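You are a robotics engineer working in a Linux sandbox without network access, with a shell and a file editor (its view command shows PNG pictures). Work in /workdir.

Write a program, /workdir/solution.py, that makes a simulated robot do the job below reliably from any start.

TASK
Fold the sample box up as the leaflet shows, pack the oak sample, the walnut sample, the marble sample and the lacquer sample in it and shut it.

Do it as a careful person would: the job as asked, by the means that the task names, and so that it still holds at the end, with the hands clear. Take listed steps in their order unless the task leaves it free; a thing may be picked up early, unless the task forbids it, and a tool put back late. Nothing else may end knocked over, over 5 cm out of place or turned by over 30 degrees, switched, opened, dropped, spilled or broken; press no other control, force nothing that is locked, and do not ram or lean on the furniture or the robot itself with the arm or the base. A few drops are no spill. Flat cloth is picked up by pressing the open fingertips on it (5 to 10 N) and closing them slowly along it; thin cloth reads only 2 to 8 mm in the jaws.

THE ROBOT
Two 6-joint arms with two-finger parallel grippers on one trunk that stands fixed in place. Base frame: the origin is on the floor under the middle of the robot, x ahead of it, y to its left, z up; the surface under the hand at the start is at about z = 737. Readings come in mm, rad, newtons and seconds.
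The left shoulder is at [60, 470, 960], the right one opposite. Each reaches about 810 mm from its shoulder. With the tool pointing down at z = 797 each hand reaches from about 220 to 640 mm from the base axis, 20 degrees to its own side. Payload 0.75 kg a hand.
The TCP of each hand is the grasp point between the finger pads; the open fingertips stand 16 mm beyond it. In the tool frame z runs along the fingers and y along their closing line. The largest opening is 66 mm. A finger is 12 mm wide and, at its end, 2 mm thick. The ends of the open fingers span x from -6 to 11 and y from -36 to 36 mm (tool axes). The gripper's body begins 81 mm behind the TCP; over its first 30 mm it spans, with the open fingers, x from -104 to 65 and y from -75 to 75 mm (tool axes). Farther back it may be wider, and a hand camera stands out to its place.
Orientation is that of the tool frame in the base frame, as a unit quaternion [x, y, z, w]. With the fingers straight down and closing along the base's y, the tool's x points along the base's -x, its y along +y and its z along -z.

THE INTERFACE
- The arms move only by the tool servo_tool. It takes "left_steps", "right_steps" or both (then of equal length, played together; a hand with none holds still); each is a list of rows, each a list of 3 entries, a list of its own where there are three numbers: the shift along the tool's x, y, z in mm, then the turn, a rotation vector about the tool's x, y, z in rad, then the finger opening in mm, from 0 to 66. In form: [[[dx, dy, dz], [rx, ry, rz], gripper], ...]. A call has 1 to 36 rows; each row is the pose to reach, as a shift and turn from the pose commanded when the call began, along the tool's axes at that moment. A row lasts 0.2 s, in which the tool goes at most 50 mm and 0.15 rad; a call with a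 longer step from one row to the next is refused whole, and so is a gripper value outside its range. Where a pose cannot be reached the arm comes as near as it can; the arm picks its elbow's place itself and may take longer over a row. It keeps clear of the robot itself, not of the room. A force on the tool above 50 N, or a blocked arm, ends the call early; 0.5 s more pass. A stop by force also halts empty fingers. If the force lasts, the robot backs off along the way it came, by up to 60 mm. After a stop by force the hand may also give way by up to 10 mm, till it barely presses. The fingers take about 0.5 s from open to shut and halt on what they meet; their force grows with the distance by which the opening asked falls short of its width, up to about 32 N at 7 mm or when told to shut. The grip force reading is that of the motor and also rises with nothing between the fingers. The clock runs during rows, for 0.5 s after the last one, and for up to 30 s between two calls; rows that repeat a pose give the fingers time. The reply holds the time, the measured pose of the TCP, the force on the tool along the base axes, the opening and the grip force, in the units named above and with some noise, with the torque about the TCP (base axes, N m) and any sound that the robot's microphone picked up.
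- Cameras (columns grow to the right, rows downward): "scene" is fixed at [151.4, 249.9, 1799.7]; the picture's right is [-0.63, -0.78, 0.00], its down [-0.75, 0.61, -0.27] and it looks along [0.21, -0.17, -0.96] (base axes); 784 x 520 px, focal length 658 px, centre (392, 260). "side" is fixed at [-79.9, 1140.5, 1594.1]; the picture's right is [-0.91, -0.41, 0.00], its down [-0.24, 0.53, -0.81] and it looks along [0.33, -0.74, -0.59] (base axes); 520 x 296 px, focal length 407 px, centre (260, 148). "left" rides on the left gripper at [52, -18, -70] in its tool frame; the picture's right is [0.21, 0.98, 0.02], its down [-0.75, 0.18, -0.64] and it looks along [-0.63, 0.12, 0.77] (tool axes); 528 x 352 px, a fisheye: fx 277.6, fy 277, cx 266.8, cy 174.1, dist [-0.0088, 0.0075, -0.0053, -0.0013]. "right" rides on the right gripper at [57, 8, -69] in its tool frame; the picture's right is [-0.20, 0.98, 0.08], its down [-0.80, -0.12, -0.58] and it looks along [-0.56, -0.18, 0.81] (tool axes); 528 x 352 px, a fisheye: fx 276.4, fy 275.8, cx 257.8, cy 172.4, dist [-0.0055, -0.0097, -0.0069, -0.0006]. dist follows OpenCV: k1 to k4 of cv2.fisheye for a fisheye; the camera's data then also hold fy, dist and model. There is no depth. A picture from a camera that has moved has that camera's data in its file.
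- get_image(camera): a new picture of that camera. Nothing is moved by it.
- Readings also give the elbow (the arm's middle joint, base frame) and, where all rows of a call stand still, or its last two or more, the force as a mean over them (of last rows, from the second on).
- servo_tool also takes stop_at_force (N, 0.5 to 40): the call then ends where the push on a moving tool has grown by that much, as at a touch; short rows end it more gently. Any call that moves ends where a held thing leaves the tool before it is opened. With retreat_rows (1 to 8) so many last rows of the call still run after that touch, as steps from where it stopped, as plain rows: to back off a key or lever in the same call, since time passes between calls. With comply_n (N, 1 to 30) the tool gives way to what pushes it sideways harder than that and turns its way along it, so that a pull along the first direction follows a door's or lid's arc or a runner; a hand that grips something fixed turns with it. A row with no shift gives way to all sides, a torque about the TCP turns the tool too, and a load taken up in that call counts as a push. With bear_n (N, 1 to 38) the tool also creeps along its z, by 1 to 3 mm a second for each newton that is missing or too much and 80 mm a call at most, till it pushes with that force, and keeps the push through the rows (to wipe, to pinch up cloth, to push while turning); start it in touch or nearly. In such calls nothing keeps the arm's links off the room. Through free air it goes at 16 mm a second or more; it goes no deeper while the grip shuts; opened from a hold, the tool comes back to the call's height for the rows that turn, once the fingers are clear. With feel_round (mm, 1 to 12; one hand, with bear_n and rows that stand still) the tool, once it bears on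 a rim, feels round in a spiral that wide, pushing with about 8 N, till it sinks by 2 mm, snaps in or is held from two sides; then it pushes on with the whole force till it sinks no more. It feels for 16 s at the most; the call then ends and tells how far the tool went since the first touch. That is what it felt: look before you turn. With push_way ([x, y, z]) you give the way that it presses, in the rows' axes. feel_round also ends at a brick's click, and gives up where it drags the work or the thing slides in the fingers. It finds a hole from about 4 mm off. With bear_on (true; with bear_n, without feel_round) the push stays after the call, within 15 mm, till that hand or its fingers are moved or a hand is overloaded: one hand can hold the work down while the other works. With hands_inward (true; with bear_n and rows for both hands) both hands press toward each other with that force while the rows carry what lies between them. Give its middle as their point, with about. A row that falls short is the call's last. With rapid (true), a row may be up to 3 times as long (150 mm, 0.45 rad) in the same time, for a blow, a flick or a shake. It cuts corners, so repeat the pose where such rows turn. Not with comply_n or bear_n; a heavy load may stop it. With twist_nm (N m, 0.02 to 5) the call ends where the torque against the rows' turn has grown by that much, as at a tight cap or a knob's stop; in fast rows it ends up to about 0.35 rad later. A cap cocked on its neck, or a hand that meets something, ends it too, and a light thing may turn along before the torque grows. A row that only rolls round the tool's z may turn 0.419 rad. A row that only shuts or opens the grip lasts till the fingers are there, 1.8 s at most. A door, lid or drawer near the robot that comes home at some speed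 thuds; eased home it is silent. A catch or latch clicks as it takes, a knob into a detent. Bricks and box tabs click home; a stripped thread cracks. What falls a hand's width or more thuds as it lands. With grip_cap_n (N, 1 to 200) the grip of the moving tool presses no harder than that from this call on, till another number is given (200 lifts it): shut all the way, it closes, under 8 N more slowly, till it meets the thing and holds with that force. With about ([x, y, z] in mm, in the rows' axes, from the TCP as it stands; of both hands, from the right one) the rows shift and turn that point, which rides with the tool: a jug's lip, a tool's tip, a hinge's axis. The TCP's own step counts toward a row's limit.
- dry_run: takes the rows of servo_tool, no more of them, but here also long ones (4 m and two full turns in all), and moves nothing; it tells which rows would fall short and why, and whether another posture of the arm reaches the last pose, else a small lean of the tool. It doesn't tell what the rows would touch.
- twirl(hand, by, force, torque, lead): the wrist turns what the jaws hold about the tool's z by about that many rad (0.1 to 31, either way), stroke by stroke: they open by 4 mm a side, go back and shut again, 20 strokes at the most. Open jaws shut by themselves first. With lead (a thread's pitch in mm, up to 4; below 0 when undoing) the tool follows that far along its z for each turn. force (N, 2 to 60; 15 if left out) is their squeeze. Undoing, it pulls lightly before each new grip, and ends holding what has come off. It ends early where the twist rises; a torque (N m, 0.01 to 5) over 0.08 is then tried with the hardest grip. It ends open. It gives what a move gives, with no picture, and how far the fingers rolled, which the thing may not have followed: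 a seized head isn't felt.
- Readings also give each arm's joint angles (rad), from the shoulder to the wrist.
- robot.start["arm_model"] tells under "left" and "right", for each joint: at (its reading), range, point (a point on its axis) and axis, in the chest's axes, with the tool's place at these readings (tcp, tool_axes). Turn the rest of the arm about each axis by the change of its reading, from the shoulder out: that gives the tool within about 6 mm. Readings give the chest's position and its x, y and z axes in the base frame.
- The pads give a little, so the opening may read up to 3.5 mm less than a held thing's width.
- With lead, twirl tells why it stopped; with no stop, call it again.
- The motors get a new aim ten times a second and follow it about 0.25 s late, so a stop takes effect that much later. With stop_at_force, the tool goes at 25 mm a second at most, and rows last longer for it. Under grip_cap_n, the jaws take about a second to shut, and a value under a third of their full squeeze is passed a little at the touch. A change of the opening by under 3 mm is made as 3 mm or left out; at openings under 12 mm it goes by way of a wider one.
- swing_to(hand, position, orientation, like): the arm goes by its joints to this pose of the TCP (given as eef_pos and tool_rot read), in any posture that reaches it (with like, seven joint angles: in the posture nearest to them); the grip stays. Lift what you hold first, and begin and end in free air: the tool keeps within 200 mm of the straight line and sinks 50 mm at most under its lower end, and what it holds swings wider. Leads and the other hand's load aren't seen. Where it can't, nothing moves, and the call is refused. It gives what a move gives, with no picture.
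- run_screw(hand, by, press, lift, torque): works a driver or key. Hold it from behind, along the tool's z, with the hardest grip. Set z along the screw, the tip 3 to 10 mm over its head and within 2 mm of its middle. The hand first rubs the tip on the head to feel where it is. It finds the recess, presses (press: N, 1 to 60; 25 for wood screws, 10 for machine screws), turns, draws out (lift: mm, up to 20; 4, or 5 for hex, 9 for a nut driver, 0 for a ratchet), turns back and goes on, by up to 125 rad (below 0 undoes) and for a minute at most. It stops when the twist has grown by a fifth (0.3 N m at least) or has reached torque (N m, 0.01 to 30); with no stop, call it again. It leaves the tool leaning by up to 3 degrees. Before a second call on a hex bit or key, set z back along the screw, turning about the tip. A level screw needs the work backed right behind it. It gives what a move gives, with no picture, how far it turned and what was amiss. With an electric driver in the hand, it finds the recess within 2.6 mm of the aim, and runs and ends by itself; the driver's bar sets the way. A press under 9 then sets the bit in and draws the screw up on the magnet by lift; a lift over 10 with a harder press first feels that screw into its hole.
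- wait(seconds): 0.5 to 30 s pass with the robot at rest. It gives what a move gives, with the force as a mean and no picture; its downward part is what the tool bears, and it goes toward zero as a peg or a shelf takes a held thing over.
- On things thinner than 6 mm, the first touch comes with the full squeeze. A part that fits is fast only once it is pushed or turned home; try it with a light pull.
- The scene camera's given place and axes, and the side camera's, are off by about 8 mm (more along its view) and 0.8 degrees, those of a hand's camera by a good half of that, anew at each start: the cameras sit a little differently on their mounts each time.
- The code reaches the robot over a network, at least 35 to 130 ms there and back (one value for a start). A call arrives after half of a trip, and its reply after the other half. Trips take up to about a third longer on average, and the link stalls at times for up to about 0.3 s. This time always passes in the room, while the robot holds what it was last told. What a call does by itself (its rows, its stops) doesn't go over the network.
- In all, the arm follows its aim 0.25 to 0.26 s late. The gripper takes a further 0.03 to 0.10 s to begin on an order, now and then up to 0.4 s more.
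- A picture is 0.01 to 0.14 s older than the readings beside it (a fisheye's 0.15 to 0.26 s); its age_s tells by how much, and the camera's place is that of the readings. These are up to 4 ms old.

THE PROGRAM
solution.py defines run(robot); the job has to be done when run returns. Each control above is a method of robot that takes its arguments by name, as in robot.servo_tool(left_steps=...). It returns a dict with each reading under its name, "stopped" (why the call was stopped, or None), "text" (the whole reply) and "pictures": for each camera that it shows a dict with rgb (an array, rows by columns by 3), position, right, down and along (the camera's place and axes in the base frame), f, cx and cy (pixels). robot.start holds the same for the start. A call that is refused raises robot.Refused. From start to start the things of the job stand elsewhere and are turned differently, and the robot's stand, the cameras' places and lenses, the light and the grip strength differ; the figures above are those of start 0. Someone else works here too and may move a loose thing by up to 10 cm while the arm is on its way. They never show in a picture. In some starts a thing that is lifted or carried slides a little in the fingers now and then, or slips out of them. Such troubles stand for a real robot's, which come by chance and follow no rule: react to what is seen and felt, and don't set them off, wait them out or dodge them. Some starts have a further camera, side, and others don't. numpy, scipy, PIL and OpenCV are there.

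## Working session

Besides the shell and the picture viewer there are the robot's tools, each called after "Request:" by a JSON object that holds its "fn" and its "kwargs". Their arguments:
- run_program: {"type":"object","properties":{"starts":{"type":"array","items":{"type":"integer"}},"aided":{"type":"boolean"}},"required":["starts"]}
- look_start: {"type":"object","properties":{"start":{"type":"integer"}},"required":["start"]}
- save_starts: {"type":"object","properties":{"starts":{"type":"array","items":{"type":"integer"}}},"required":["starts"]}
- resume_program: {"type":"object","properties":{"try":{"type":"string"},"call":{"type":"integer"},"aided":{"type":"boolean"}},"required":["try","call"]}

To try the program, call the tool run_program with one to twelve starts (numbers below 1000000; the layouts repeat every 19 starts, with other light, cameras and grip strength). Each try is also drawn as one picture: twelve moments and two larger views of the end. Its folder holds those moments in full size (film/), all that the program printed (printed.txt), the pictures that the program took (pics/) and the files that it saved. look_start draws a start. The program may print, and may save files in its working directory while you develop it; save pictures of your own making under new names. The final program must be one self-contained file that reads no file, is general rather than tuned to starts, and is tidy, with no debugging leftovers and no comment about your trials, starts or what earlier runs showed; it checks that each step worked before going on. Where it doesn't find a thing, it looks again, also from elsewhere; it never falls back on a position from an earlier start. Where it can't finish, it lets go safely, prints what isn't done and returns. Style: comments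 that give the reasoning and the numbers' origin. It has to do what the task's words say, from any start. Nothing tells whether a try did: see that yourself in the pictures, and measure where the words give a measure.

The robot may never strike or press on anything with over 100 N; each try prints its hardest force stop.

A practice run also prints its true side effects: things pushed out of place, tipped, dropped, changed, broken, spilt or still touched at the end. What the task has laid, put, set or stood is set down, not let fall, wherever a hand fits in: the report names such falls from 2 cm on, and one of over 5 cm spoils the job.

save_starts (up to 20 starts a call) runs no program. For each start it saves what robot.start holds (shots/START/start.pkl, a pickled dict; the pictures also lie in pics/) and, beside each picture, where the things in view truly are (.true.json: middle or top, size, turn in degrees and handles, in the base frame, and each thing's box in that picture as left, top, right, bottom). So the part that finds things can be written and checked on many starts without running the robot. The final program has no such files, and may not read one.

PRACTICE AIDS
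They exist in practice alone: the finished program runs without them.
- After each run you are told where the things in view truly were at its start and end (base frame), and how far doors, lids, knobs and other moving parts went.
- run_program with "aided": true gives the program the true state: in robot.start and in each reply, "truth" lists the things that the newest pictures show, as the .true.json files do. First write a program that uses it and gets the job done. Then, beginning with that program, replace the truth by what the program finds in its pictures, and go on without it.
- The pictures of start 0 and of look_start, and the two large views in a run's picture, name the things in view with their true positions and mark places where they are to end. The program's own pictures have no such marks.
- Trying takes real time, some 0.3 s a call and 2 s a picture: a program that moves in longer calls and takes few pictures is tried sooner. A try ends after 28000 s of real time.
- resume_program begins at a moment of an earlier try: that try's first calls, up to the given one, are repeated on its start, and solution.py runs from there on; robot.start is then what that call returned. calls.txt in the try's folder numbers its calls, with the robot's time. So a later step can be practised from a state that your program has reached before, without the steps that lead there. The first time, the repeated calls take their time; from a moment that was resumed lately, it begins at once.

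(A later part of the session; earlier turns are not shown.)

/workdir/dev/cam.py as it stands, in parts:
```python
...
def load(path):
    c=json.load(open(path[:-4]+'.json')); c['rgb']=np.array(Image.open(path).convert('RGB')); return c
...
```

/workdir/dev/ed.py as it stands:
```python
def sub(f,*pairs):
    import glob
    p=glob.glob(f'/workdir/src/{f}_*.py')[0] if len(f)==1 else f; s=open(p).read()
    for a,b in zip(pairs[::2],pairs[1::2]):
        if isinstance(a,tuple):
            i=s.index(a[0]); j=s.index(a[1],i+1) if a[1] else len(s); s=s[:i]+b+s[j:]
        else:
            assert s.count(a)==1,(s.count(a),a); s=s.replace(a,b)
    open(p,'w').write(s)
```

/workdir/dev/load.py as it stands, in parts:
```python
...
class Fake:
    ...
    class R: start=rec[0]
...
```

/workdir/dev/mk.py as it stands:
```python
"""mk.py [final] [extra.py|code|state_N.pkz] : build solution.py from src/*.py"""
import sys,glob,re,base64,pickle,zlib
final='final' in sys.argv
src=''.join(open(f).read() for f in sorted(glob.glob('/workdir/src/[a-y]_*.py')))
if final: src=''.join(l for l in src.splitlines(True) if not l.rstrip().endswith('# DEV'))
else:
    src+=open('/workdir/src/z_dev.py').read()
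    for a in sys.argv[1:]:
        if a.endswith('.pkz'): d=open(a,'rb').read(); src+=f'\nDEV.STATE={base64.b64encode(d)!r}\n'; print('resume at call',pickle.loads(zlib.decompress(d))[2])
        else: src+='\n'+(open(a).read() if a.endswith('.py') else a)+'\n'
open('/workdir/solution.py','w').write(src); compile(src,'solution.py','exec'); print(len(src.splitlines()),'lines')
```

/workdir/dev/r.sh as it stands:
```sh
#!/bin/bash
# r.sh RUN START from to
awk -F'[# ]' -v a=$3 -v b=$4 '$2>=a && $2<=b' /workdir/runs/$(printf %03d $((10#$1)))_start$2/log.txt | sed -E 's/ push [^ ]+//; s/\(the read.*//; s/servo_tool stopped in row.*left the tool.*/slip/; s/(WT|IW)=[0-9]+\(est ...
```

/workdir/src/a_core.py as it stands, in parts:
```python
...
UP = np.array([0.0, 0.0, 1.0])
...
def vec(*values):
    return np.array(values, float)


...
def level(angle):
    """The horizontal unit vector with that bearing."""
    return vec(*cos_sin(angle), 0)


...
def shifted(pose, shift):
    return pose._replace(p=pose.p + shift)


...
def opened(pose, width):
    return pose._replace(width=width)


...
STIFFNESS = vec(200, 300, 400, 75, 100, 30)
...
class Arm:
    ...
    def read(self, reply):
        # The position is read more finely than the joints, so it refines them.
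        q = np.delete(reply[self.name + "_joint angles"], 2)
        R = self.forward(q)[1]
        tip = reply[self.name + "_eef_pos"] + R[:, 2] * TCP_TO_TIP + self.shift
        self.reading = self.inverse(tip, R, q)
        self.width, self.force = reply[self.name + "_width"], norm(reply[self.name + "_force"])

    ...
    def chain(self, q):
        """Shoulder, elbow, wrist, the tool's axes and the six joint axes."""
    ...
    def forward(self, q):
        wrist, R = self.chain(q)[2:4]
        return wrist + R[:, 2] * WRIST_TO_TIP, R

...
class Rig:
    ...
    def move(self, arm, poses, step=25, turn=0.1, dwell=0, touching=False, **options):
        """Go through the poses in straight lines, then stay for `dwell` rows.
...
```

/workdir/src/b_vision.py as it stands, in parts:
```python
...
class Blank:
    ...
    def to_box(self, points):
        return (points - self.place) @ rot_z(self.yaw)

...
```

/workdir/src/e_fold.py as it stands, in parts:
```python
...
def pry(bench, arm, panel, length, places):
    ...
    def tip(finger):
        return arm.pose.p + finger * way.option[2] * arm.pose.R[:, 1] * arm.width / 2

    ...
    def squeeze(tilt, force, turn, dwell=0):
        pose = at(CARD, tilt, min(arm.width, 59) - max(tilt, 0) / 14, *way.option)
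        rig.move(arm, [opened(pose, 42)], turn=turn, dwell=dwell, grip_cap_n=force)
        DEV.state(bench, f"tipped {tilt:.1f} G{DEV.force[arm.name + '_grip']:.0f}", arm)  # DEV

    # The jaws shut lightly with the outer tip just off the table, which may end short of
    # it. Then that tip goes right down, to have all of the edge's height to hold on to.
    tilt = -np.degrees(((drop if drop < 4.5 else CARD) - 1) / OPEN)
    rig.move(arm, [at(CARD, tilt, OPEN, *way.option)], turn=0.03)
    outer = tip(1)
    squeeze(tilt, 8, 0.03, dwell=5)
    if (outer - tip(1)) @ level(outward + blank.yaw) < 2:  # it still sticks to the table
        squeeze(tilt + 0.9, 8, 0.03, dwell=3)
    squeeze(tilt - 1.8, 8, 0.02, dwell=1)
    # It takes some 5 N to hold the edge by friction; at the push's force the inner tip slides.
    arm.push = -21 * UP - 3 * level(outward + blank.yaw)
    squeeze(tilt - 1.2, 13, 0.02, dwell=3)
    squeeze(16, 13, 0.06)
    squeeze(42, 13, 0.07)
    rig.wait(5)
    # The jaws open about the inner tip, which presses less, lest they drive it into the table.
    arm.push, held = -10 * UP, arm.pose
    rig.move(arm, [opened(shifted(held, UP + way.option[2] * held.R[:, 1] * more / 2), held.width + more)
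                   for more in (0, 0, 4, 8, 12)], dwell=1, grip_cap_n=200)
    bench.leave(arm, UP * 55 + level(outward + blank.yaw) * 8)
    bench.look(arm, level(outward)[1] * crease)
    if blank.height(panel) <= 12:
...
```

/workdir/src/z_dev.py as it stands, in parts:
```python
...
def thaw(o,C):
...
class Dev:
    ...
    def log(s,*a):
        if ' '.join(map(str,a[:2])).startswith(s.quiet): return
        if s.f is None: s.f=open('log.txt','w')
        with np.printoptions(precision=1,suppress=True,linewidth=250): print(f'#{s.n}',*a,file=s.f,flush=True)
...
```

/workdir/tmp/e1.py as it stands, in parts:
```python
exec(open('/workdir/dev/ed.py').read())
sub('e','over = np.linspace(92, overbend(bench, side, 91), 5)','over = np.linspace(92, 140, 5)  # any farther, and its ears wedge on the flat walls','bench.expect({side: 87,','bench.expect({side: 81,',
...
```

Request:
{"fn": "run_program", "kwargs": {"starts": [4,5,6,7,8,9], "aided": true}}

```text
start 4: the program ran to its end; ended at 1507 s after 666 calls; force stops 0; side effects: none; picture: runs/094_start4/film.png
truly, at the start (base frame, mm): sample box middle [411.0, 119.0, 733.0], turned 6.0 degrees; oak sample middle [558.0, -128.0, 740.0], turned 19.0 degrees; sample box inside top [411.0, 120.0, 734.0], turned 6.0 degrees; walnut sample middle [422.0, -217.0, 740.0], turned -43.0 degrees; marble sample middle [517.0, -280.0, 740.0], turned -156.0 degrees; lacquer sample middle [331.0, -157.0, 740.0], turned 121.0 degrees; sample box left front ear middle [309.0, -6.0, 733.0], turned to -0.0 degrees (shut 90.0, open 0.0); sample box left side middle [296.0, 105.0, 733.0], turned to 0.0 degrees (shut 90.0, open 0.0); sample box front wall middle [424.0, 8.0, 733.0], turned to -0.0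 degrees (shut 90.0, open 0.0); sample box wall top middle [427.0, -19.0, 733.0], turned to -0.0 degrees (shut 90.0, open 0.0); sample box inner wall middle [430.0, -45.0, 733.0], turned to 0.0 degrees (shut 90.0, open 0.0); sample box left back ear middle [284.0, 215.0, 733.0], turned to 0.0 degrees (shut 90.0, open 0.0); sample box back wall middle [399.0, 229.0, 733.0], turned to -0.0 degrees (shut 90.0, open 0.0); sample box right front ear middle [539.0, 20.0, 733.0], turned to -0.0 degrees (shut 90.0, open 0.0); sample box right side middle [526.0, 132.0, 733.0], turned to 0.0 degrees (shut 90.0, open 0.0); sample box left lid wing middle [281.0, 325.0, 733.0], turned to 0.0 degrees (shut 90.0, open 0.0)
truly, at the end (base frame, mm): sample box middle [398.0, -22.0, 733.0], turned -3.0 degrees; oak sample middle [570.0, -210.0, 740.0], turned -63.0 degrees; sample box inside top [399.0, -20.0, 734.0], turned -3.0 degrees; walnut sample middle [290.0, -289.0, 740.0], turned -50.0 degrees; marble sample middle [517.0, -280.0, 740.0], turned -156.0 degrees; lacquer sample middle [321.0, -390.0, 740.0], turned 107.0 degrees; sample box lid flap middle [415.0, 295.0, 733.0], turned to 0.8 degrees (shut 90.0, open 0.0); sample box left lid wing middle [305.0, 203.0, 733.0], turned to 0.4 degrees (shut 90.0, open 0.0); sample box inner wall middle [392.0, -152.0, 771.0], turned to 92.6 degrees (shut 90.0, open 0.0); sample box lid middle [410.0, 194.0, 733.0], turned to 0.0 degrees (shut 90.0, open 0.0); sample box wall top middle [391.0, -157.0, 748.0], turned to 1.5 degrees (shut 90.0, open 0.0); sample box left front ear middle [312.0, -95.0, 769.0], turned to 100.8 degrees (shut 90.0, open 0.0); sample box front wall middle [393.0, -131.0, 740.0], turned to 17.5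 degrees (shut 90.0, open 0.0); sample box right lid wing middle [515.0, 192.0, 733.0], turned to 0.4 degrees (shut 90.0, open 0.0); sample box left back ear middle [318.0, 63.0, 768.0], turned to 96.4 degrees (shut 90.0, open 0.0); sample box right front ear middle [461.0, -112.0, 761.0], turned to 83.2 degrees (shut 90.0, open 0.0)
truly, parts that move: sample box left front ear turns from 90 (shut) to 0 (open) degrees: -0 at the start, -1.5 to 168.7 on the way, 100.8 at the end; sample box left side turns from 90 (shut) to 0 (open) degrees: 0 at the start, 0 to 111.8 on the way, 53.1 at the end; sample box front wall turns from 90 (shut) to 0 (open) degrees: -0 at the start, -0.1 to 91.4 on the way, 17.5 at the end; sample box wall top turns from 90 (shut) to 0 (open) degrees: -0 at the start, -5.2 to 12.5 on the way, 1.5 at the end; sample box inner wall turns from 90 (shut) to 0 (open) degrees: 0 at the start, -0.4 to 155 on the way, 92.6 at the end; sample box left back ear turns from 90 (shut) to 0 (open) degrees: 0 at the start, -1.7 to 162.3 on the way, 96.4 at the end; sample box back wall turns from 90 (shut) to 0 (open) degrees: -0 at the start, -1.9 to 0.2 on the way, -0 at the end; sample box right front ear turns from 90 (shut) to 0 (open) degrees: -0 at the start, -0.8 to 147.3 on the way, 83.2 at the end
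Could not fold and lock the front wall: the front wall's tabs did not click home.

start 5: the program ran to its end; ended at 815 s after 431 calls; force stops 0; side effects: none; picture: runs/094_start5/film.png
truly, at the start (base frame, mm): sample box middle [304.0, 249.0, 746.0], turned 48.0 degrees; oak sample middle [579.0, 3.0, 753.0], turned 156.0 degrees; sample box inside top [303.0, 250.0, 748.0], turned 48.0 degrees; walnut sample middle [547.0, -100.0, 753.0], turned -81.0 degrees; marble sample middle [604.0, 117.0, 753.0], turned -145.0 degrees; lacquer sample middle [442.0, -23.0, 753.0], turned 88.0 degrees; sample box left front ear middle [311.0, 88.0, 746.0], turned to -0.0 degrees (shut 90.0, open 0.0); sample box inner wall middle [427.0, 140.0, 746.0], turned to 0.0 degrees (shut 90.0, open 0.0); sample box wall top middle [407.0, 157.0, 746.0], turned to -0.0 degrees (shut 90.0, open 0.0); sample box front wall middle [387.0, 176.0, 746.0], turned to -0.0 degrees (shut 90.0, open 0.0); sample box right side middle [381.0, 336.0, 746.0], turned to 0.0 degrees (shut 90.0, open 0.0); sample box right front ear middle [465.0, 261.0, 746.0], turned to -0.0 degrees (shut 90.0, open 0.0); sample box left side middle [227.0, 163.0, 746.0], turned to 0.0 degrees (shut 90.0, open 0.0); sample box back wall middle [221.0, 323.0, 746.0], turned to -0.0 degrees (shut 90.0, open 0.0); sample box right back ear middle [298.0, 409.0, 746.0], turned to 0.0 degrees (shut 90.0, open 0.0); sample box left back ear middle [145.0, 236.0, 746.0], turned to 0.0 degrees (shut 90.0, open 0.0)
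truly, at the end (base frame, mm): sample box middle [304.0, 250.0, 746.0], turned 48.0 degrees; oak sample middle [481.0, -103.0, 753.0], turned 130.0 degrees; sample box inside top [302.0, 251.0, 748.0], turned 48.0 degrees; walnut sample middle [557.0, -228.0, 753.0], turned -65.0 degrees; marble sample middle [604.0, 117.0, 753.0], turned -145.0 degrees; lacquer sample middle [613.0, -160.0, 753.0], turned 119.0 degrees; sample box right back ear middle [298.0, 409.0, 746.0], turned to 0.0 degrees (shut 90.0, open 0.0); sample box back wall middle [221.0, 323.0, 746.0], turned to -0.0 degrees (shut 90.0, open 0.0); sample box right side middle [381.0, 336.0, 746.0], turned to 0.0 degrees (shut 90.0, open 0.0); sample box right lid wing middle [210.0, 474.0, 746.0], turned to 0.0 degrees (shut 90.0, open 0.0); sample box lid middle [142.0, 393.0, 746.0], turned to 0.0 degrees (shut 90.0, open 0.0); leaflet middle [492.0, 554.0, 877.0], turned -49.0 degrees; sample box left back ear middle [145.0, 237.0, 746.0], turned to 0.0 degrees (shut 90.0, open 0.0); sample box right front ear middle [464.0, 261.0, 746.0], turned to 0.0 degrees (shut 90.0, open 0.0); sample box front wall middle [387.0, 176.0, 746.0], turned to 0.0 degrees (shut 90.0, open 0.0); sample box left side middle [227.0, 163.0, 746.0], turned to 0.0 degrees (shut 90.0, open 0.0)
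truly, parts that move: sample box left front ear turns from 90 (shut) to 0 (open) degrees: -0 at the start, -0 to -0 on the way, 0 at the end; sample box inner wall turns from 90 (shut) to 0 (open) degrees: 0 at the start, 0 to 0 on the way, -0 at the end; sample box wall top turns from 90 (shut) to 0 (open) degrees: -0 at the start, -0 to -0 on the way, -0 at the end; sample box front wall turns from 90 (shut) to 0 (open) degrees: -0 at the start, -0 to -0 on the way, 0 at the end; sample box right side turns from 90 (shut) to 0 (open) degrees: 0 at the start, 0 to 0 on the way, 0 at the end; sample box right front ear turns from 90 (shut) to 0 (open) degrees: -0 at the start, -0 to -0 on the way, 0 at the end; sample box left side turns from 90 (shut) to 0 (open) degrees: 0 at the start, 0 to 0 on the way, 0 at the end; sample box back wall turns from 90 (shut) to 0 (open) degrees: -0 at the start, -0 to -0 on the way, -0 at the end
Could not calibrate the hands: no hand can carry the oak sample.

start 6: the program ran to its end; ended at 1792 s after 791 calls; force stops 0; side effects: none; picture: runs/094_start6/film.png
truly, at the start (base frame, mm): sample box middle [345.0, 307.0, 740.0], turned 17.0 degrees; oak sample middle [500.0, 26.0, 748.0], turned -1.0 degrees; sample box inside top [344.0, 308.0, 742.0], turned 17.0 degrees; walnut sample middle [383.0, -49.0, 748.0], turned -178.0 degrees; marble sample middle [270.0, -27.0, 748.0], turned 157.0 degrees; lacquer sample middle [477.0, -122.0, 748.0], turned 107.0 degrees; sample box front wall middle [377.0, 201.0, 740.0], turned to -0.0 degrees (shut 90.0, open 0.0); sample box wall top middle [385.0, 175.0, 740.0], turned to -0.0 degrees (shut 90.0, open 0.0); sample box left side middle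 [234.0, 273.0, 740.0], turned to 0.0 degrees (shut 90.0, open 0.0); sample box inner wall middle [393.0, 149.0, 740.0], turned to 0.0 degrees (shut 90.0, open 0.0); sample box right side middle [455.0, 341.0, 740.0], turned to 0.0 degrees (shut 90.0, open 0.0); sample box left front ear middle [267.0, 165.0, 740.0], turned to -0.0 degrees (shut 90.0, open 0.0); sample box right front ear middle [488.0, 233.0, 740.0], turned to -0.0 degrees (shut 90.0, open 0.0); sample box back wall middle [312.0, 413.0, 740.0], turned to -0.0 degrees (shut 90.0, open 0.0); sample box left back ear middle [202.0, 378.0, 740.0], turned to 0.0 degrees (shut 90.0, open 0.0); sample box right back ear middle [422.0, 446.0, 740.0], turned to 0.0 degrees (shut 90.0, open 0.0)
truly, at the end (base frame, mm): sample box middle [396.0, -28.0, 740.0], turned -1.0 degrees; oak sample middle [429.0, 10.0, 751.0], turned 0.0 degrees; sample box inside top [396.0, -26.0, 742.0], turned -1.0 degrees; walnut sample middle [364.0, 12.0, 751.0], turned 178.0 degrees; marble sample middle [429.0, -63.0, 751.0], turned 180.0 degrees; lacquer sample middle [361.0, -62.0, 751.0], turned 178.0 degrees; sample box wall top middle [394.0, -111.0, 789.0], turned to 87.3 degrees (shut 90.0, open 0.0); sample box left front ear middle [332.0, -110.0, 765.0], turned to 89.6 degrees (shut 90.0, open 0.0); sample box front wall middle [394.0, -115.0, 764.0], turned to 89.4 degrees (shut 90.0, open 0.0); sample box inner wall middle [394.0, -107.0, 765.0], turned to 91.8 degrees (shut 90.0, open 0.0); sample box lid flap middle [395.0, -103.0, 768.0], turned to 86.9 degrees (shut 90.0, open 0.0); sample box right front ear middle [457.0, -112.0, 765.0], turned to 89.6 degrees (shut 90.0, open 0.0); leaflet middle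 [648.0, 406.0, 871.0], turned -76.0 degrees; sample box left back ear middle [333.0, 57.0, 764.0], turned to 89.4 degrees (shut 90.0, open 0.0); sample box back wall middle [398.0, 60.0, 764.0], turned to 87.4 degrees (shut 90.0, open 0.0); sample box left side middle [304.0, -26.0, 764.0], turned to 89.6 degrees (shut 90.0, open 0.0)
truly, parts that move: sample box front wall turns from 90 (shut) to 0 (open) degrees: -0 at the start, -0.1 to 90.6 on the way, 89.4 at the end; sample box wall top turns from 90 (shut) to 0 (open) degrees: -0 at the start, -0 to 93.9 on the way, 87.3 at the end; sample box left side turns from 90 (shut) to 0 (open) degrees: 0 at the start, 0 to 132.4 on the way, 89.6 at the end; sample box inner wall turns from 90 (shut) to 0 (open) degrees: 0 at the start, -0.2 to 126.6 on the way, 91.8 at the end; sample box right side turns from 90 (shut) to 0 (open) degrees: 0 at the start, 0 to 134.5 on the way, 89.6 at the end; sample box left front ear turns from 90 (shut) to 0 (open) degrees: -0 at the start, -0.2 to 145.1 on the way, 89.6 at the end; sample box right front ear turns from 90 (shut) to 0 (open) degrees: -0 at the start, -0.8 to 146.4 on the way, 89.6 at the end; sample box back wall turns from 90 (shut) to 0 (open) degrees: -0 at the start, -1.5 to 90.6 on the way, 87.4 at the end

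start 7: the program ran to its end; ended at 1330 s after 611 calls; force stops 3, the hardest at 50 N; side effects: none; picture: runs/094_start7/film.png
truly, at the start (base frame, mm): sample box middle [379.0, 164.0, 734.0], turned 13.0 degrees; oak sample middle [431.0, -102.0, 741.0], turned 3.0 degrees; sample box inside top [379.0, 166.0, 735.0], turned 13.0 degrees; walnut sample middle [492.0, -225.0, 741.0], turned -179.0 degrees; marble sample middle [391.0, -264.0, 741.0], turned -126.0 degrees; lacquer sample middle [316.0, -112.0, 741.0], turned 12.0 degrees; sample box left side middle [266.0, 139.0, 734.0], turned to 0.0 degrees (shut 90.0, open 0.0); sample box front wall middle [403.0, 56.0, 734.0], turned to -0.0 degrees (shut 90.0, open 0.0); sample box left front ear middle [291.0, 29.0, 734.0], turned to -0.0 degrees (shut 90.0, open 0.0); sample box wall top middle [409.0, 29.0, 734.0], turned to -0.0 degrees (shut 90.0, open 0.0); sample box inner wall middle [415.0, 3.0, 734.0], turned to 0.0 degrees (shut 90.0, open 0.0); sample box back wall middle [355.0, 272.0, 734.0], turned to -0.0 degrees (shut 90.0, open 0.0); sample box left back ear middle [242.0, 246.0, 734.0], turned to 0.0 degrees (shut 90.0, open 0.0); sample box right side middle [492.0, 190.0, 734.0], turned to 0.0 degrees (shut 90.0, open 0.0); sample box right front ear middle [516.0, 80.0, 734.0], turned to -0.0 degrees (shut 90.0, open 0.0); sample box right back ear middle [467.0, 297.0, 734.0], turned to 0.0 degrees (shut 90.0, open 0.0)
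truly, at the end (base frame, mm): sample box middle [399.0, -36.0, 734.0], turned 1.0 degrees; oak sample middle [596.0, -325.0, 741.0], turned -73.0 degrees; sample box inside top [399.0, -35.0, 735.0], turned 1.0 degrees; walnut sample middle [518.0, -274.0, 741.0], turned 114.0 degrees; marble sample middle [297.0, -295.0, 741.0], turned -53.0 degrees; lacquer sample middle [317.0, -394.0, 741.0], turned -73.0 degrees; sample box lid flap middle [396.0, 281.0, 734.0], turned to -0.0 degrees (shut 90.0, open 0.0); sample box inner wall middle [401.0, -146.0, 799.0], turned to 64.1 degrees (shut 90.0, open 0.0); sample box left lid wing middle [291.0, 182.0, 734.0], turned to 0.0 degrees (shut 90.0, open 0.0); sample box wall top middle [401.0, -154.0, 775.0], turned to -0.8 degrees (shut 90.0, open 0.0); sample box lid middle [397.0, 180.0, 734.0], turned to 0.0 degrees (shut 90.0, open 0.0); sample box left front ear middle [327.0, -122.0, 767.0], turned to 86.3 degrees (shut 90.0, open 0.0); sample box front wall middle [401.0, -138.0, 753.0], turned to 52.7 degrees (shut 90.0, open 0.0); sample box right lid wing middle [503.0, 184.0, 734.0], turned to 0.0 degrees (shut 90.0, open 0.0); sample box right front ear middle [467.0, -121.0, 762.0], turned to 85.9 degrees (shut 90.0, open 0.0); sample box left back ear middle [323.0, 43.0, 766.0], turned to 95.6 degrees (shut 90.0, open 0.0)
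truly, parts that move: sample box left side turns from 90 (shut) to 0 (open) degrees: 0 at the start, 0 to 114.7 on the way, 67.7 at the end; sample box front wall turns from 90 (shut) to 0 (open) degrees: -0 at the start, -0.1 to 92.7 on the way, 52.7 at the end; sample box left front ear turns from 90 (shut) to 0 (open) degrees: -0 at the start, -1 to 151.4 on the way, 86.3 at the end; sample box wall top turns from 90 (shut) to 0 (open) degrees: -0 at the start, -2 to 12.5 on the way, -0.8 at the end; sample box inner wall turns from 90 (shut) to 0 (open) degrees: 0 at the start, -0.2 to 108.7 on the way, 64.1 at the end; sample box back wall turns from 90 (shut) to 0 (open) degrees: -0 at the start, -0 to 0.1 on the way, -0 at the end; sample box left back ear turns from 90 (shut) to 0 (open) degrees: 0 at the start, 0 to 160.1 on the way, 95.6 at the end; sample box right side turns from 90 (shut) to 0 (open) degrees: 0 at the start, 0 to 135.9 on the way, 81.1 at the end
Could not fold and lock the front wall: the right arm was stopped: stopped in row 1 (right hand): the force on the tool passed its limit at 50 N (the readings are from after the stop); the commanded pose is now the measured one.

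start 8: the program ran to its end; ended at 692 s after 337 calls; force stops 0; side effects: none; picture: runs/094_start8/film.png
truly, at the start (base frame, mm): sample box middle [374.0, 224.0, 732.0], turned 8.0 degrees; oak sample middle [386.0, -147.0, 739.0], turned 111.0 degrees; sample box inside top [374.0, 226.0, 733.0], turned 8.0 degrees; walnut sample middle [297.0, -45.0, 739.0], turned -160.0 degrees; marble sample middle [510.0, -135.0, 739.0], turned -128.0 degrees; lacquer sample middle [313.0, -211.0, 739.0], turned 168.0 degrees; sample box left front ear middle [275.0, 97.0, 732.0], turned to -0.0 degrees (shut 90.0, open 0.0); sample box front wall middle [389.0, 114.0, 732.0], turned to -0.0 degrees (shut 90.0, open 0.0); sample box wall top middle [393.0, 87.0, 732.0], turned to -0.0 degrees (shut 90.0, open 0.0); sample box left side middle [259.0, 208.0, 732.0], turned to 0.0 degrees (shut 90.0, open 0.0); sample box inner wall middle [397.0, 61.0, 732.0], turned to 0.0 degrees (shut 90.0, open 0.0); sample box right front ear middle [504.0, 129.0, 732.0], turned to -0.0 degrees (shut 90.0, open 0.0); sample box right side middle [489.0, 240.0, 732.0], turned to 0.0 degrees (shut 90.0, open 0.0); sample box left back ear middle [245.0, 317.0, 732.0], turned to 0.0 degrees (shut 90.0, open 0.0); sample box back wall middle [359.0, 334.0, 732.0], turned to -0.0 degrees (shut 90.0, open 0.0); sample box right back ear middle [473.0, 349.0, 732.0], turned to 0.0 degrees (shut 90.0, open 0.0)
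truly, at the end (base frame, mm): sample box middle [393.0, 58.0, 732.0], turned 9.0 degrees; oak sample middle [515.0, -270.0, 739.0], turned 115.0 degrees; sample box inside top [393.0, 60.0, 733.0], turned 9.0 degrees; walnut sample middle [484.0, -359.0, 739.0], turned -76.0 degrees; marble sample middle [597.0, -318.0, 739.0], turned -74.0 degrees; lacquer sample middle [265.0, -271.0, 739.0], turned 134.0 degrees; sample box lid flap middle [342.0, 371.0, 732.0], turned to -0.0 degrees (shut 90.0, open 0.0); sample box left lid wing middle [254.0, 257.0, 732.0], turned to -0.0 degrees (shut 90.0, open 0.0); sample box lid middle [358.0, 271.0, 732.0], turned to 0.0 degrees (shut 90.0, open 0.0); sample box right lid wing middle [462.0, 292.0, 732.0], turned to 0.0 degrees (shut 90.0, open 0.0); sample box left back ear middle [280.0, 151.0, 755.0], turned to 0.0 degrees (shut 90.0, open 0.0); sample box back wall middle [375.0, 167.0, 732.0], turned to -0.0 degrees (shut 90.0, open 0.0); sample box right back ear middle [489.0, 185.0, 733.0], turned to 0.0 degrees (shut 90.0, open 0.0); sample box left front ear middle [316.0, -69.0, 755.0], turned to 0.1 degrees (shut 90.0, open 0.0); sample box inner wall middle [420.0, -105.0, 732.0], turned to 0.1 degrees (shut 90.0, open 0.0); sample box left side middle [298.0, 42.0, 755.0], turned to 78.0 degrees (shut 90.0, open 0.0)
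truly, parts that move: sample box left front ear turns from 90 (shut) to 0 (open) degrees: -0 at the start, -0 to 1.2 on the way, 0.1 at the end; sample box front wall turns from 90 (shut) to 0 (open) degrees: -0 at the start, -0 to 0.1 on the way, 0 at the end; sample box wall top turns from 90 (shut) to 0 (open) degrees: -0 at the start, -0.1 to 0.1 on the way, -0.1 at the end; sample box left side turns from 90 (shut) to 0 (open) degrees: 0 at the start, 0 to 132.2 on the way, 78 at the end; sample box inner wall turns from 90 (shut) to 0 (open) degrees: 0 at the start, 0 to 0.1 on the way, 0.1 at the end; sample box right front ear turns from 90 (shut) to 0 (open) degrees: -0 at the start, -0 to -0 on the way, 0 at the end; sample box right side turns from 90 (shut) to 0 (open) degrees: 0 at the start, 0 to 19.1 on the way, 2.5 at the end; sample box left back ear turns from 90 (shut) to 0 (open) degrees: 0 at the start, 0 to 0 on the way, 0 at the end
Could not fold the right side: the right side did not come up.

start 9: the program ran to its end; ended at 1759 s after 713 calls; force stops 1, the hardest at 50 N; side effects: none; picture: runs/094_start9/film.png
truly, at the start (base frame, mm): sample box middle [412.0, 219.0, 739.0], turned -13.0 degrees; oak sample middle [319.0, -197.0, 746.0], turned 74.0 degrees; sample box inside top [413.0, 221.0, 741.0], turned -13.0 degrees; walnut sample middle [614.0, -166.0, 746.0], turned 9.0 degrees; marble sample middle [310.0, -34.0, 746.0], turned -129.0 degrees; lacquer sample middle [447.0, -78.0, 746.0], turned -33.0 degrees; sample box front wall middle [387.0, 111.0, 739.0], turned to -0.0 degrees (shut 90.0, open 0.0); sample box back wall middle [438.0, 327.0, 739.0], turned to -0.0 degrees (shut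 90.0, open 0.0); sample box right side middle [525.0, 193.0, 739.0], turned to 0.0 degrees (shut 90.0, open 0.0); sample box left side middle [300.0, 245.0, 739.0], turned to 0.0 degrees (shut 90.0, open 0.0); sample box wall top middle [381.0, 84.0, 739.0], turned to -0.0 degrees (shut 90.0, open 0.0); sample box right front ear middle [499.0, 83.0, 739.0], turned to -0.0 degrees (shut 90.0, open 0.0); sample box left front ear middle [274.0, 136.0, 739.0], turned to -0.0 degrees (shut 90.0, open 0.0); sample box right back ear middle [550.0, 300.0, 739.0], turned to 0.0 degrees (shut 90.0, open 0.0); sample box left back ear middle [325.0, 353.0, 739.0], turned to 0.0 degrees (shut 90.0, open 0.0); sample box inner wall middle [375.0, 58.0, 739.0], turned to 0.0 degrees (shut 90.0, open 0.0)
truly, at the end (base frame, mm): sample box middle [393.0, -46.0, 739.0], turned 1.0 degrees; oak sample middle [427.0, -7.0, 749.0], turned 1.0 degrees; sample box inside top [393.0, -44.0, 741.0], turned 1.0 degrees; walnut sample middle [360.0, -8.0, 749.0], turned 1.0 degrees; marble sample middle [429.0, -81.0, 749.0], turned 3.0 degrees; lacquer sample middle [362.0, -79.0, 749.0], turned 0.0 degrees; sample box left front ear middle [332.0, -130.0, 764.0], turned to 89.6 degrees (shut 90.0, open 0.0); sample box wall top middle [394.0, -130.0, 787.0], turned to 89.5 degrees (shut 90.0, open 0.0); sample box front wall middle [395.0, -133.0, 763.0], turned to 89.4 degrees (shut 90.0, open 0.0); sample box inner wall middle [394.0, -126.0, 764.0], turned to 89.7 degrees (shut 90.0, open 0.0); sample box lid flap middle [394.0, -121.0, 767.0], turned to 86.9 degrees (shut 90.0, open 0.0); sample box right front ear middle [457.0, -129.0, 763.0], turned to 89.6 degrees (shut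 90.0, open 0.0); sample box left side middle [302.0, -47.0, 763.0], turned to 89.2 degrees (shut 90.0, open 0.0); sample box left lid wing middle [307.0, -43.0, 768.0], turned to 91.0 degrees (shut 90.0, open 0.0); sample box lid middle [393.0, -39.0, 787.0], turned to 92.7 degrees (shut 90.0, open 0.0); sample box left back ear middle [327.0, 37.0, 763.0], turned to 89.4 degrees (shut 90.0, open 0.0)
truly, parts that move: sample box front wall turns from 90 (shut) to 0 (open) degrees: -0 at the start, -0.1 to 90.8 on the way, 89.4 at the end; sample box back wall turns from 90 (shut) to 0 (open) degrees: -0 at the start, -1.5 to 90.6 on the way, 87.4 at the end; sample box right side turns from 90 (shut) to 0 (open) degrees: 0 at the start, 0 to 136 on the way, 89.6 at the end; sample box left side turns from 90 (shut) to 0 (open) degrees: 0 at the start, 0 to 134 on the way, 89.2 at the end; sample box wall top turns from 90 (shut) to 0 (open) degrees: -0 at the start, -0.1 to 93.9 on the way, 89.5 at the end; sample box right front ear turns from 90 (shut) to 0 (open) degrees: -0 at the start, -3.2 to 145.7 on the way, 89.6 at the end; sample box left front ear turns from 90 (shut) to 0 (open) degrees: -0 at the start, -0 to 143.1 on the way, 89.6 at the end; sample box right back ear turns from 90 (shut) to 0 (open) degrees: 0 at the start, -3.2 to 154.6 on the way, 89.4 at the end
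```

```bash
cd /workdir && python3 dev/sum.py 94
```

```text
## 094_start4 last step 9 pushes 5 maxerr 2 
  [1]#53 the walnut sample has moved LS112 RS134 RBE155 LBE162 RFE147 LFE152 
  [9]#462 the front wall's tabs did not click home 
  [9]#510 the front wall's tabs did not click home rWT5 
  [9]#605 the front wall's tabs did not click home 
  [9]#665 the front wall's tabs did not click home
## 094_start5 last step 1 pushes 0 maxerr 0 
  [1]#133 no hand can carry the oak sample 
  [1]#200 no hand can carry the oak sample 
  [1]#263 no hand can carry the oak sample 
  [1]#320 no hand can carry the oak sample 
  [1]#373 no hand can carry the oak sample 
  [1]#430 no hand can carry the oak sample
## 094_start6 last step 18 pushes 6 maxerr 4 
  [2]#229 the left side did not come up LS132 RS134 RBE154 LBE154 RFE146 LFE145 pWT55 rWT84 rWT94 RW152 LW155 FL111 bFL106 fL93
## 094_start7 last step 9 pushes 6 maxerr 10 LS113 RS135 RBE156 LBE160 RFE144 LFE151 
  [9]#495 the front wall's tabs did not click home 
  [9]#517 the right arm was stopped:  at 50 N  
  [9]#561 the right arm was stopped:  at 50 N  
  [9]#604 the right arm was stopped:  at 50 N 
## 094_start8 last step 3 pushes 3 maxerr 2 LS132 
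  [3]#247 the right side did not come up 
  [3]#272 the right side did not come up 
  [3]#295 the right side did not come up 
  [3]#336 the right side did not come up
## 094_start9 last step 18 pushes 3 maxerr 3 
  [1]#88 the marble sample has moved LS134 
  [3]#227 the right side did not come up 
  [3]#252 the right side did not come up 
  [3]#263 the left arm was stopped:  at 50 N  RS135 RBE154 LBE153 RFE146 LFE143 pWT49 rWT76 rWT91 rWT94 RW152 LW156 FL110 bFL110 fL93
```

```bash
cd /workdir && cat > dev/pry.sh <<'E'
#!/bin/bash
for d in "$@"; do echo -n $d; grep -E "plan lift|drop|tipped [-0-9]" $d/log.txt | sed -E 's/ push [^ ]+//; s/ err [^ ]+//; s/^#[0-9]+ +//; s/tipped //; s/ lag//; s/plan lift the (.)[a-z]* [a-z]* [a-z]* (\(.*\)).*/@\1\2/; s/\.0 / /' | tr '\n' '|' | sed -E 's/@/\n/g; s/ +/ /g'; echo; done
E
chmod +x dev/pry.sh; dev/pry.sh runs/094_start{4,6,7,8,9} | grep -v "^i("
```

```text
runs/094_start4
l(0, 0, -1)|drop 3.4 -1,3,0 w65.5 F24 |-2.1 G7 0,4,-1 w53 F19 |-3.9 G4 -5,3,0 w50.5 F12 |-3.3 G11 -2,2,0 w47.8 F24 |16 G12 -1,1,0 w47.0 F25 LS=20|42 G12 1,-1,1 w45.5 F30 LS=45|
r(60, 0, 1)|drop 2.9 -1,1,0 w65.8 F18 |-1.6 G9 -1,1,0 w59.5 F16 |-3.4 G7 4,1,1 w51.5 F20 |-2.8 G10 0,3,0 w49.5 F12 |16 G11 -1,4,0 w48.8 F18 RS=20|42 G0 -2,3,-1 w41.0 F11 RS=13|
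runs/094_start6
l(-30, 0, -1)|drop 2.9 -1,2,0 w64.7 F23 |-1.6 G7 0,2,0 w53.8 F19 |-3.4 G6 -3,1,0 w53.4 F11 |-2.8 G12 -2,0,0 w50.3 F27 |16 G13 -1,-1,0 w49.5 F26 LS=20|42 G0 2,-1,-1 w39.8 F24 LS=7|
l(-30, 0, -1)|drop 2.7 -1,3,-1 w65.1 F24 |-1.5 G6 -1,2,0 w56.9 F24 |-3.3 G5 -3,2,0 w55 F12 |-2.7 G13 -3,0,0 w51.9 F27 |16 G13 -1,-1,0 w50.3 F28 LS=27|42 G11 0,-3,0 w44.1 F29 LS=50|
r(60, 0, 1)|drop 2.7 -1,4,0 w65.9 F19 |-1.5 G7 -1,4,0 w59.7 F20 |-3.3 G6 2,4,0 w54.2 F26 |-2.7 G12 0,3,0 w50.7 F17 |16 G12 -3,3,0 w49.1 F19 RS=19|42 G4 -3,3,1 w43.7 F12 RS=44|
runs/094_start7
l(-30, 0, -1)|drop 2.7 -1,4,-1 w65.4 F27 |-1.5 G7 -1,4,-1 w55.5 F29 |-3.3 G7 -2,3,0 w55.2 F14 |-2.7 G12 -2,3,-1 w54.9 F26 |16 G12 -2,3,0 w53.7 F32 LS=22|42 G10 -1,2,1 w50.1 F35 LS=49|
r(60, 10, 1)|drop 2.9 -1,2,0 w65.4 F20 |-1.6 G5 -1,3,0 w57.9 F9 |-3.4 G3 3,3,1 w51.9 F22 |-2.8 G12 2,5,0 w46.5 F24 |16 G10 1,6,0 w45.3 F18 RS=18|42 G12 2,5,3 w44.7 F12 RS=44|
runs/094_start8
l(-30, 0, -1)|drop 2.7 -1,4,0 w65.5 F26 |-1.5 G8 0,3,0 w56.4 F25 |-3.3 G7 -5,3,0 w50.2 F8 |-2.7 G13 -8,3,0 w49.1 F32 |16 G12 -8,3,1 w48.5 F30 LS=20|42 G12 -8,2,2 w46.6 F33 LS=47|
r(60, 0, 1)|drop 3 -1,1,0 w65.8 F20 |-1.8 G6 0,1,0 w60.2 F19 |-3.6 G5 2,1,0 w55.4 F20 |-3 G12 3,2,0 w52.5 F15 |16 G0 -1,3,-1 w41.0 F18 |42 G0 4,3,2 w39.6 F22 |
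r(60, 0, 1)|drop 2.9 -2,2,0 w65.6 F19 |-1.7 G8 -1,2,0 w60.9 F18 |-3.5 G5 0,2,0 w59.8 F25 |-2.9 G12 1,2,0 w57.3 F23 |16 G0 -5,3,-2 w42.0 F16 |42 G0 2,3,1 w40.1 F23 |
r(60, 0, 1)|drop 3.1 -2,2,-1 w65.6 F16 |-1.8 G9 -1,2,0 w60.2 F13 |-3.6 G5 4,2,0 w52.4 F23 |-3 G11 5,3,0 w49.3 F19 |16 G0 3,3,-1 w42.8 F19 |42 G0 4,3,1 w41.7 F23 |
r(60, 0, 1)|drop 3.2 -2,2,-1 w66 F16 |-1.9 G6 -1,2,-1 w60.9 F18 |-3.7 G6 3,2,0 w53.9 F22 |-3.1 G11 3,3,0 w50.8 F17 |16 G10 3,4,-1 w47.6 F21 RS=19|42 G0 3,4,-1 w41.5 F21 RS=2|
runs/094_start9
l(-30, 0, -1)|drop 2.9 -2,3,0 w64.8 F28 |-1.6 G7 -1,3,0 w55 F28 |-3.4 G6 -3,2,0 w55 F12 |-2.8 G11 -3,2,0 w53.5 F32 |16 G12 -4,2,0 w52.5 F33 LS=22|42 G11 -3,2,2 w49.8 F40 LS=51|
r(60, 10, 1)|drop 2.8 -3,2,0 w66 F18 |-1.6 G6 -2,3,0 w62.5 F21 |-3.4 G6 1,2,0 w57 F24 |-2.8 G11 1,4,0 w52.2 F19 |16 G0 -3,5,-1 w41.8 F18 |42 G0 1,5,2 w41.0 F13 |
r(60, 0, 1)|drop 3 -2,1,-1 w66.0 F18 |-1.7 G7 -1,1,0 w60.8 F21 |-3.5 G7 2,1,0 w56 F24 |-2.9 G11 2,2,0 w53 F26 |16 G0 -3,2,-2 w40.5 F18 |42 G0 2,3,1 w38.8 F23 |
r(60, 0, 1)|drop 3 -2,2,-1 w65.8 F20 |-1.7 G7 -1,2,-1 w60.5 F13 |-3.5 G6 2,2,0 w54.8 F23 |-2.9 G12 2,3,0 w50.2 F26 |16 G8 0,4,-1 w45.5 F23 RS=18|42 G10 1,4,2 w44.5 F17 RS=44|
```

```bash
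cd /workdir && cat > dev/pry2.py <<'E'
exec(open('/workdir/dev/load.py').read())
for d in sys.argv[2:]:
    i=int(sys.argv[1]); st,_,n,T=pickle.loads(zlib.decompress(open(f'{d}/state_{i}.pkz','rb').read())); b=thaw(st,{})
    J={int(l.split()[0]):np.array(l.split(),float) for l in open(d+'/joints.txt')}; step=0; print(d,end='')
    for l in open(d+'/log.txt'):
        w=l.split()
        if w[1]=='=====': step=int(w[2])
        if step==i and w[1] in('drop','tipped'):
            j=J[int(w[0][1:])]; a=b.rig.left if j[1]>0 else b.rig.right; p,R=a.forward(j[10:16]); wd=float(re.search(r' w([\d.]+)',l)[1])
            t=[b.blank.to_box(p+k*R[:,1]*wd/2) for k in(1,-1)]; c=0 if i<9 else 1; t.sort(key=lambda x:abs(x[c]))
            sh,el,wr,_,ax=a.chain(j[10:16]); Jv=np.cross(ax,p-vec(sh,sh,el,wr,wr,wr))/1000; tau=(j[16:22]-j[10:16]-j[37:43])*STIFFNESS
            F=np.linalg.solve(np.hstack([Jv,ax]),tau)
            if w[1]=='drop': print('\n ',end='')
            print(f"{abs(t[0][c]):.0f}/{t[0][2]:.1f} {abs(t[1][c]):.0f}/{t[1][2]:.1f} Fz{-F[2]:.0f}"+('X' if ' G0' in l else ''),end=' | ')
    print()
E
python3 dev/pry2.py 3 runs/088_start{0,1,3} runs/094_start{4,6,7,8,9}; python3 dev/pry2.py 2 runs/094_start{6,7,8}
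```

```text
runs/088_start0
 78/5.2 144/5.8 Fz18 | 78/5.3 141/3.4 Fz15 | 87/5.4 141/2.8 Fz38 | 86/5.3 136/3.2 Fz16 | 83/5.5 129/18.2 Fz17 | 84/6.3 117/35.8 Fz59 | 
runs/088_start1
 79/4.0 145/4.4 Fz12 | 79/3.9 140/1.9 Fz15 | 89/4.1 139/1.1 Fz35 | 86/4.0 131/1.6 Fz15 | 81/4.8 124/16.6 Fz17 | 79/5.5 112/34.8 Fz15 | 
runs/088_start3
 78/5.2 143/5.4 Fz14 | 80/4.9 142/2.8 Fz12 | 88/5.3 140/1.9 Fz34 | 86/4.8 130/2.2 Fz17 | 80/5.9 122/17.2 Fz20 | 79/6.9 112/35.7 Fz45 | 
runs/094_start4
 54/3.5 119/4.2 Fz11 | 54/3.4 114/1.3 Fz9 | 62/3.4 114/0.6 Fz29 | 56/3.3 106/0.7 Fz10 | 53/3.7 100/16.6 Fz13 | 54/4.4 85/31.5 Fz16X | 
runs/094_start6
 43/3.2 109/3.5 Fz10 | 43/3.1 102/1.3 Fz12 | 49/3.3 103/0.4 Fz32 | 46/3.2 96/0.8 Fz11 | 41/3.7 88/16.6 Fz13 | 42/5.5 75/34.4 Fz15 | 
runs/094_start7
 80/4.1 145/4.6 Fz8 | 80/4.2 138/2.4 Fz11 | 86/4.3 138/1.4 Fz32 | 85/4.5 131/2.0 Fz9 | 81/4.3 125/16.2 Fz10 | 80/5.6 114/35.4 Fz16 | 
runs/094_start8
 80/2.9 145/3.9 Fz10 | 80/3.1 140/1.2 Fz9 | 85/2.8 140/-0.3 Fz31 | 85/3.1 137/0.7 Fz7 | 84/3.2 124/14.2 Fz7X | 84/4.2 113/30.6 Fz39X | 
 72/2.8 138/3.5 Fz10 | 72/3.1 133/1.0 Fz9 | 73/2.9 133/-0.3 Fz37 | 75/2.9 132/0.1 Fz9 | 75/2.9 116/13.8 Fz11X | 75/4.1 106/30.5 Fz39X | 
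 70/2.8 135/3.3 Fz12 | 69/2.9 130/0.8 Fz12 | 78/2.6 130/-0.5 Fz32 | 77/3.1 127/1.0 Fz9 | 77/3.3 118/14.9 Fz8X | 75/3.9 106/31.7 Fz40X | 
 71/3.0 137/3.5 Fz9 | 71/2.9 132/0.8 Fz10 | 78/2.9 132/-0.2 Fz33 | 78/3.0 128/0.5 Fz8 | 77/3.2 123/15.9 Fz8 | 77/3.7 108/31.3 Fz36X | 
runs/094_start9
 77/4.1 143/4.7 Fz13 | 77/4.2 140/2.5 Fz13 | 83/4.2 140/1.1 Fz34 | 84/4.2 136/1.6 Fz9 | 82/4.3 122/15.3 Fz13X | 80/5.0 110/32.1 Fz31X | 
 68/2.8 134/3.1 Fz11 | 68/2.8 129/0.7 Fz12 | 73/3.0 129/-0.1 Fz35 | 73/3.0 126/0.5 Fz12 | 72/3.1 111/13.7 Fz13X | 72/3.5 100/29.4 Fz42X | 
 67/2.8 133/3.6 Fz10 | 67/2.7 128/0.7 Fz9 | 73/2.7 128/-0.4 Fz30 | 73/2.8 123/0.7 Fz9 | 71/3.3 114/15.5 Fz9 | 69/4.6 102/33.9 Fz17 | 
runs/094_start6
 82/2.8 147/4.1 Fz32 | 83/2.8 137/1.5 Fz32 | 84/2.7 137/-0.0 Fz7 | 84/2.9 134/0.6 Fz32 | 81/3.0 129/16.7 Fz30 | 80/4.0 110/30.4 Fz26X | 
 68/2.8 133/3.6 Fz34 | 69/2.9 126/1.3 Fz33 | 71/2.8 126/-0.3 Fz9 | 71/2.5 123/0.3 Fz33 | 68/3.2 117/16.6 Fz32 | 68/4.6 101/33.6 Fz35 | 
runs/094_start7
 82/2.4 148/3.6 Fz39 | 83/2.4 138/1.0 Fz39 | 83/2.6 138/-0.0 Fz13 | 83/2.4 138/-0.1 Fz39 | 82/2.8 134/17.6 Fz39 | 81/4.0 119/37.2 Fz48 | 
runs/094_start8
 82/3.1 147/4.3 Fz35 | 82/3.1 138/1.5 Fz33 | 88/3.2 138/0.5 Fz10 | 89/3.1 138/1.1 Fz37 | 89/3.5 135/17.3 Fz37 | 88/4.6 122/36.0 Fz40 | 
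```

```bash
cd /workdir && cat > tmp/e.py <<'E'
exec(open('/workdir/dev/ed.py').read())
sub('e',
'''        rig.move(arm, [opened(pose, 42)], turn=turn, dwell=dwell, grip_cap_n=force)''',
'''        # The hand follows the inner tip where that has slid, or it would drag the blank.
        rig.move(arm, [opened(shifted(pose, (tip(-1) - inner) * [1, 1, 0]), 41)],
                 turn=turn, dwell=dwell, grip_cap_n=force)''',
'    outer = tip(1)\n','    inner, outer = tip(-1), tip(1)\n',
'tilt - 1.8, 8','tilt - 2, 8',
'''    arm.push = -21 * UP - 3 * level(outward + blank.yaw)
    squeeze(tilt - 1.2, 13, 0.02, dwell=3)
    squeeze(16, 13, 0.06)
    squeeze(42, 13, 0.07)''','''    arm.push = -23 * UP - 3 * level(outward + blank.yaw)
    squeeze(tilt - 1.4, 15, 0.02, dwell=3)
    squeeze(16, 15, 0.07)
    squeeze(42, 15, 0.09)''')
E
python3 tmp/e.py; python3 dev/mk.py runs/094_start8/state_3.pkz "DEV.patience=3;DEV.last=3"; dev/r.sh 94 4 150 400 | grep -A9 "tipped 42" | head -8; dev/r.sh 94 7 150 400 | grep -A9 "tipped 42" | head -8
```

```text
resume at call 228
2414 lines
#178 tipped 42.0 G12 lag 1,-1,1 w45.5 F30 err -14,3,1,-1 LS=45
#185 look 0.99 [420. 69.] 1 err -2,0,1,0 LS=22
#185 held fold the left side (25, -20, -8, -1) 24 ((-40, 2), -30, 28, 1, 66.0) 22 24 False
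#196 look 1.00 [421. 69.] 1 err -1,0,1,0 
#205 over lag -3,-4,9 w62.8 F40 err -10,4,1,2 LS=112
#212 look 0.99 [430. 64.] -1 err -2,0,1,0 LS=66
#212 ===== 3 fold the right side t=433
#212 goal [406. 70. 732.1] 0
#203 tipped 42.0 G10 lag -1,2,1 w50.1 F35 err -11,4,0,-1 LS=49
#210 look 0.97 [417. 66.] 1 err -9,2,0,-1 LS=24
#210 held fold the left side (25, -20, -8, -1) 25 ((-40, 2), -30, 28, 1, 66.0) 23 24 False
#218 look 0.99 [417. 66.] 1 err -8,3,0,-1 
#226 over lag -9,0,5 w63.3 F39 err -10,4,0,1 LS=113
#233 look 0.99 [421. 64.] 0 err -9,1,0,0 LS=68
#233 ===== 3 fold the right side t=471
#235 plan lift the right side left (60, 10, 1) 1 1
```

Request:
{"fn": "resume_program", "kwargs": {"try": "094_start8", "call": 228, "aided": true}}

```text
start 8: the program ran to its end; ended at 631 s after 71 calls; force stops 0; side effects: none; picture: runs/095_start8/film.png
truly, at the start (base frame, mm): sample box middle [374.0, 224.0, 732.0], turned 8.0 degrees; oak sample middle [386.0, -147.0, 739.0], turned 111.0 degrees; sample box inside top [374.0, 226.0, 733.0], turned 8.0 degrees; walnut sample middle [297.0, -45.0, 739.0], turned -160.0 degrees; marble sample middle [510.0, -135.0, 739.0], turned -128.0 degrees; lacquer sample middle [313.0, -211.0, 739.0], turned 168.0 degrees; sample box left front ear middle [275.0, 97.0, 732.0], turned to -0.0 degrees (shut 90.0, open 0.0); sample box front wall middle [389.0, 114.0, 732.0], turned to -0.0 degrees (shut 90.0, open 0.0); sample box wall top middle [393.0, 87.0, 732.0], turned to -0.0 degrees (shut 90.0, open 0.0); sample box left side middle [259.0, 208.0, 732.0], turned to 0.0 degrees (shut 90.0, open 0.0); sample box inner wall middle [397.0, 61.0, 732.0], turned to 0.0 degrees (shut 90.0, open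 0.0); sample box right front ear middle [504.0, 129.0, 732.0], turned to -0.0 degrees (shut 90.0, open 0.0); sample box right side middle [489.0, 240.0, 732.0], turned to 0.0 degrees (shut 90.0, open 0.0); sample box left back ear middle [245.0, 317.0, 732.0], turned to 0.0 degrees (shut 90.0, open 0.0); sample box back wall middle [359.0, 334.0, 732.0], turned to -0.0 degrees (shut 90.0, open 0.0); sample box right back ear middle [473.0, 349.0, 732.0], turned to 0.0 degrees (shut 90.0, open 0.0)
truly, at the end (base frame, mm): sample box middle [407.0, 57.0, 732.0], turned 10.0 degrees; oak sample middle [515.0, -270.0, 739.0], turned 115.0 degrees; sample box inside top [407.0, 59.0, 733.0], turned 10.0 degrees; walnut sample middle [484.0, -359.0, 739.0], turned -76.0 degrees; marble sample middle [597.0, -318.0, 739.0], turned -74.0 degrees; lacquer sample middle [265.0, -271.0, 739.0], turned 134.0 degrees; sample box lid flap middle [350.0, 369.0, 732.0], turned to -0.0 degrees (shut 90.0, open 0.0); sample box left lid wing middle [264.0, 254.0, 732.0], turned to 0.0 degrees (shut 90.0, open 0.0); sample box lid middle [368.0, 270.0, 732.0], turned to 0.0 degrees (shut 90.0, open 0.0); sample box right lid wing middle [472.0, 292.0, 732.0], turned to 0.0 degrees (shut 90.0, open 0.0); sample box left back ear middle [293.0, 148.0, 755.0], turned to 0.0 degrees (shut 90.0, open 0.0); sample box back wall middle [387.0, 166.0, 732.0], turned to -0.0 degrees (shut 90.0, open 0.0); sample box right back ear middle [482.0, 183.0, 755.0], turned to -1.2 degrees (shut 90.0, open 0.0); sample box left front ear middle [333.0, -71.0, 755.0], turned to 0.2 degrees (shut 90.0, open 0.0); sample box inner wall middle [437.0, -105.0, 732.0], turned to 0.1 degrees (shut 90.0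, open 0.0); sample box left side middle [312.0, 40.0, 755.0], turned to 78.2 degrees (shut 90.0, open 0.0)
truly, parts that move: sample box left front ear turns from 90 (shut) to 0 (open) degrees: -0 at the start, -0 to 1.2 on the way, 0.2 at the end; sample box front wall turns from 90 (shut) to 0 (open) degrees: -0 at the start, -0 to 0.1 on the way, 0 at the end; sample box wall top turns from 90 (shut) to 0 (open) degrees: -0 at the start, -0 to 0.1 on the way, -0 at the end; sample box left side turns from 90 (shut) to 0 (open) degrees: 0 at the start, 0 to 132.2 on the way, 78.2 at the end; sample box inner wall turns from 90 (shut) to 0 (open) degrees: 0 at the start, 0 to 0.1 on the way, 0.1 at the end; sample box right front ear turns from 90 (shut) to 0 (open) degrees: -0 at the start, -3.4 to -0 on the way, -1.2 at the end; sample box right side turns from 90 (shut) to 0 (open) degrees: 0 at the start, 0 to 136.1 on the way, 80.9 at the end; sample box left back ear turns from 90 (shut) to 0 (open) degrees: 0 at the start, 0 to 0 on the way, 0 at the end
```

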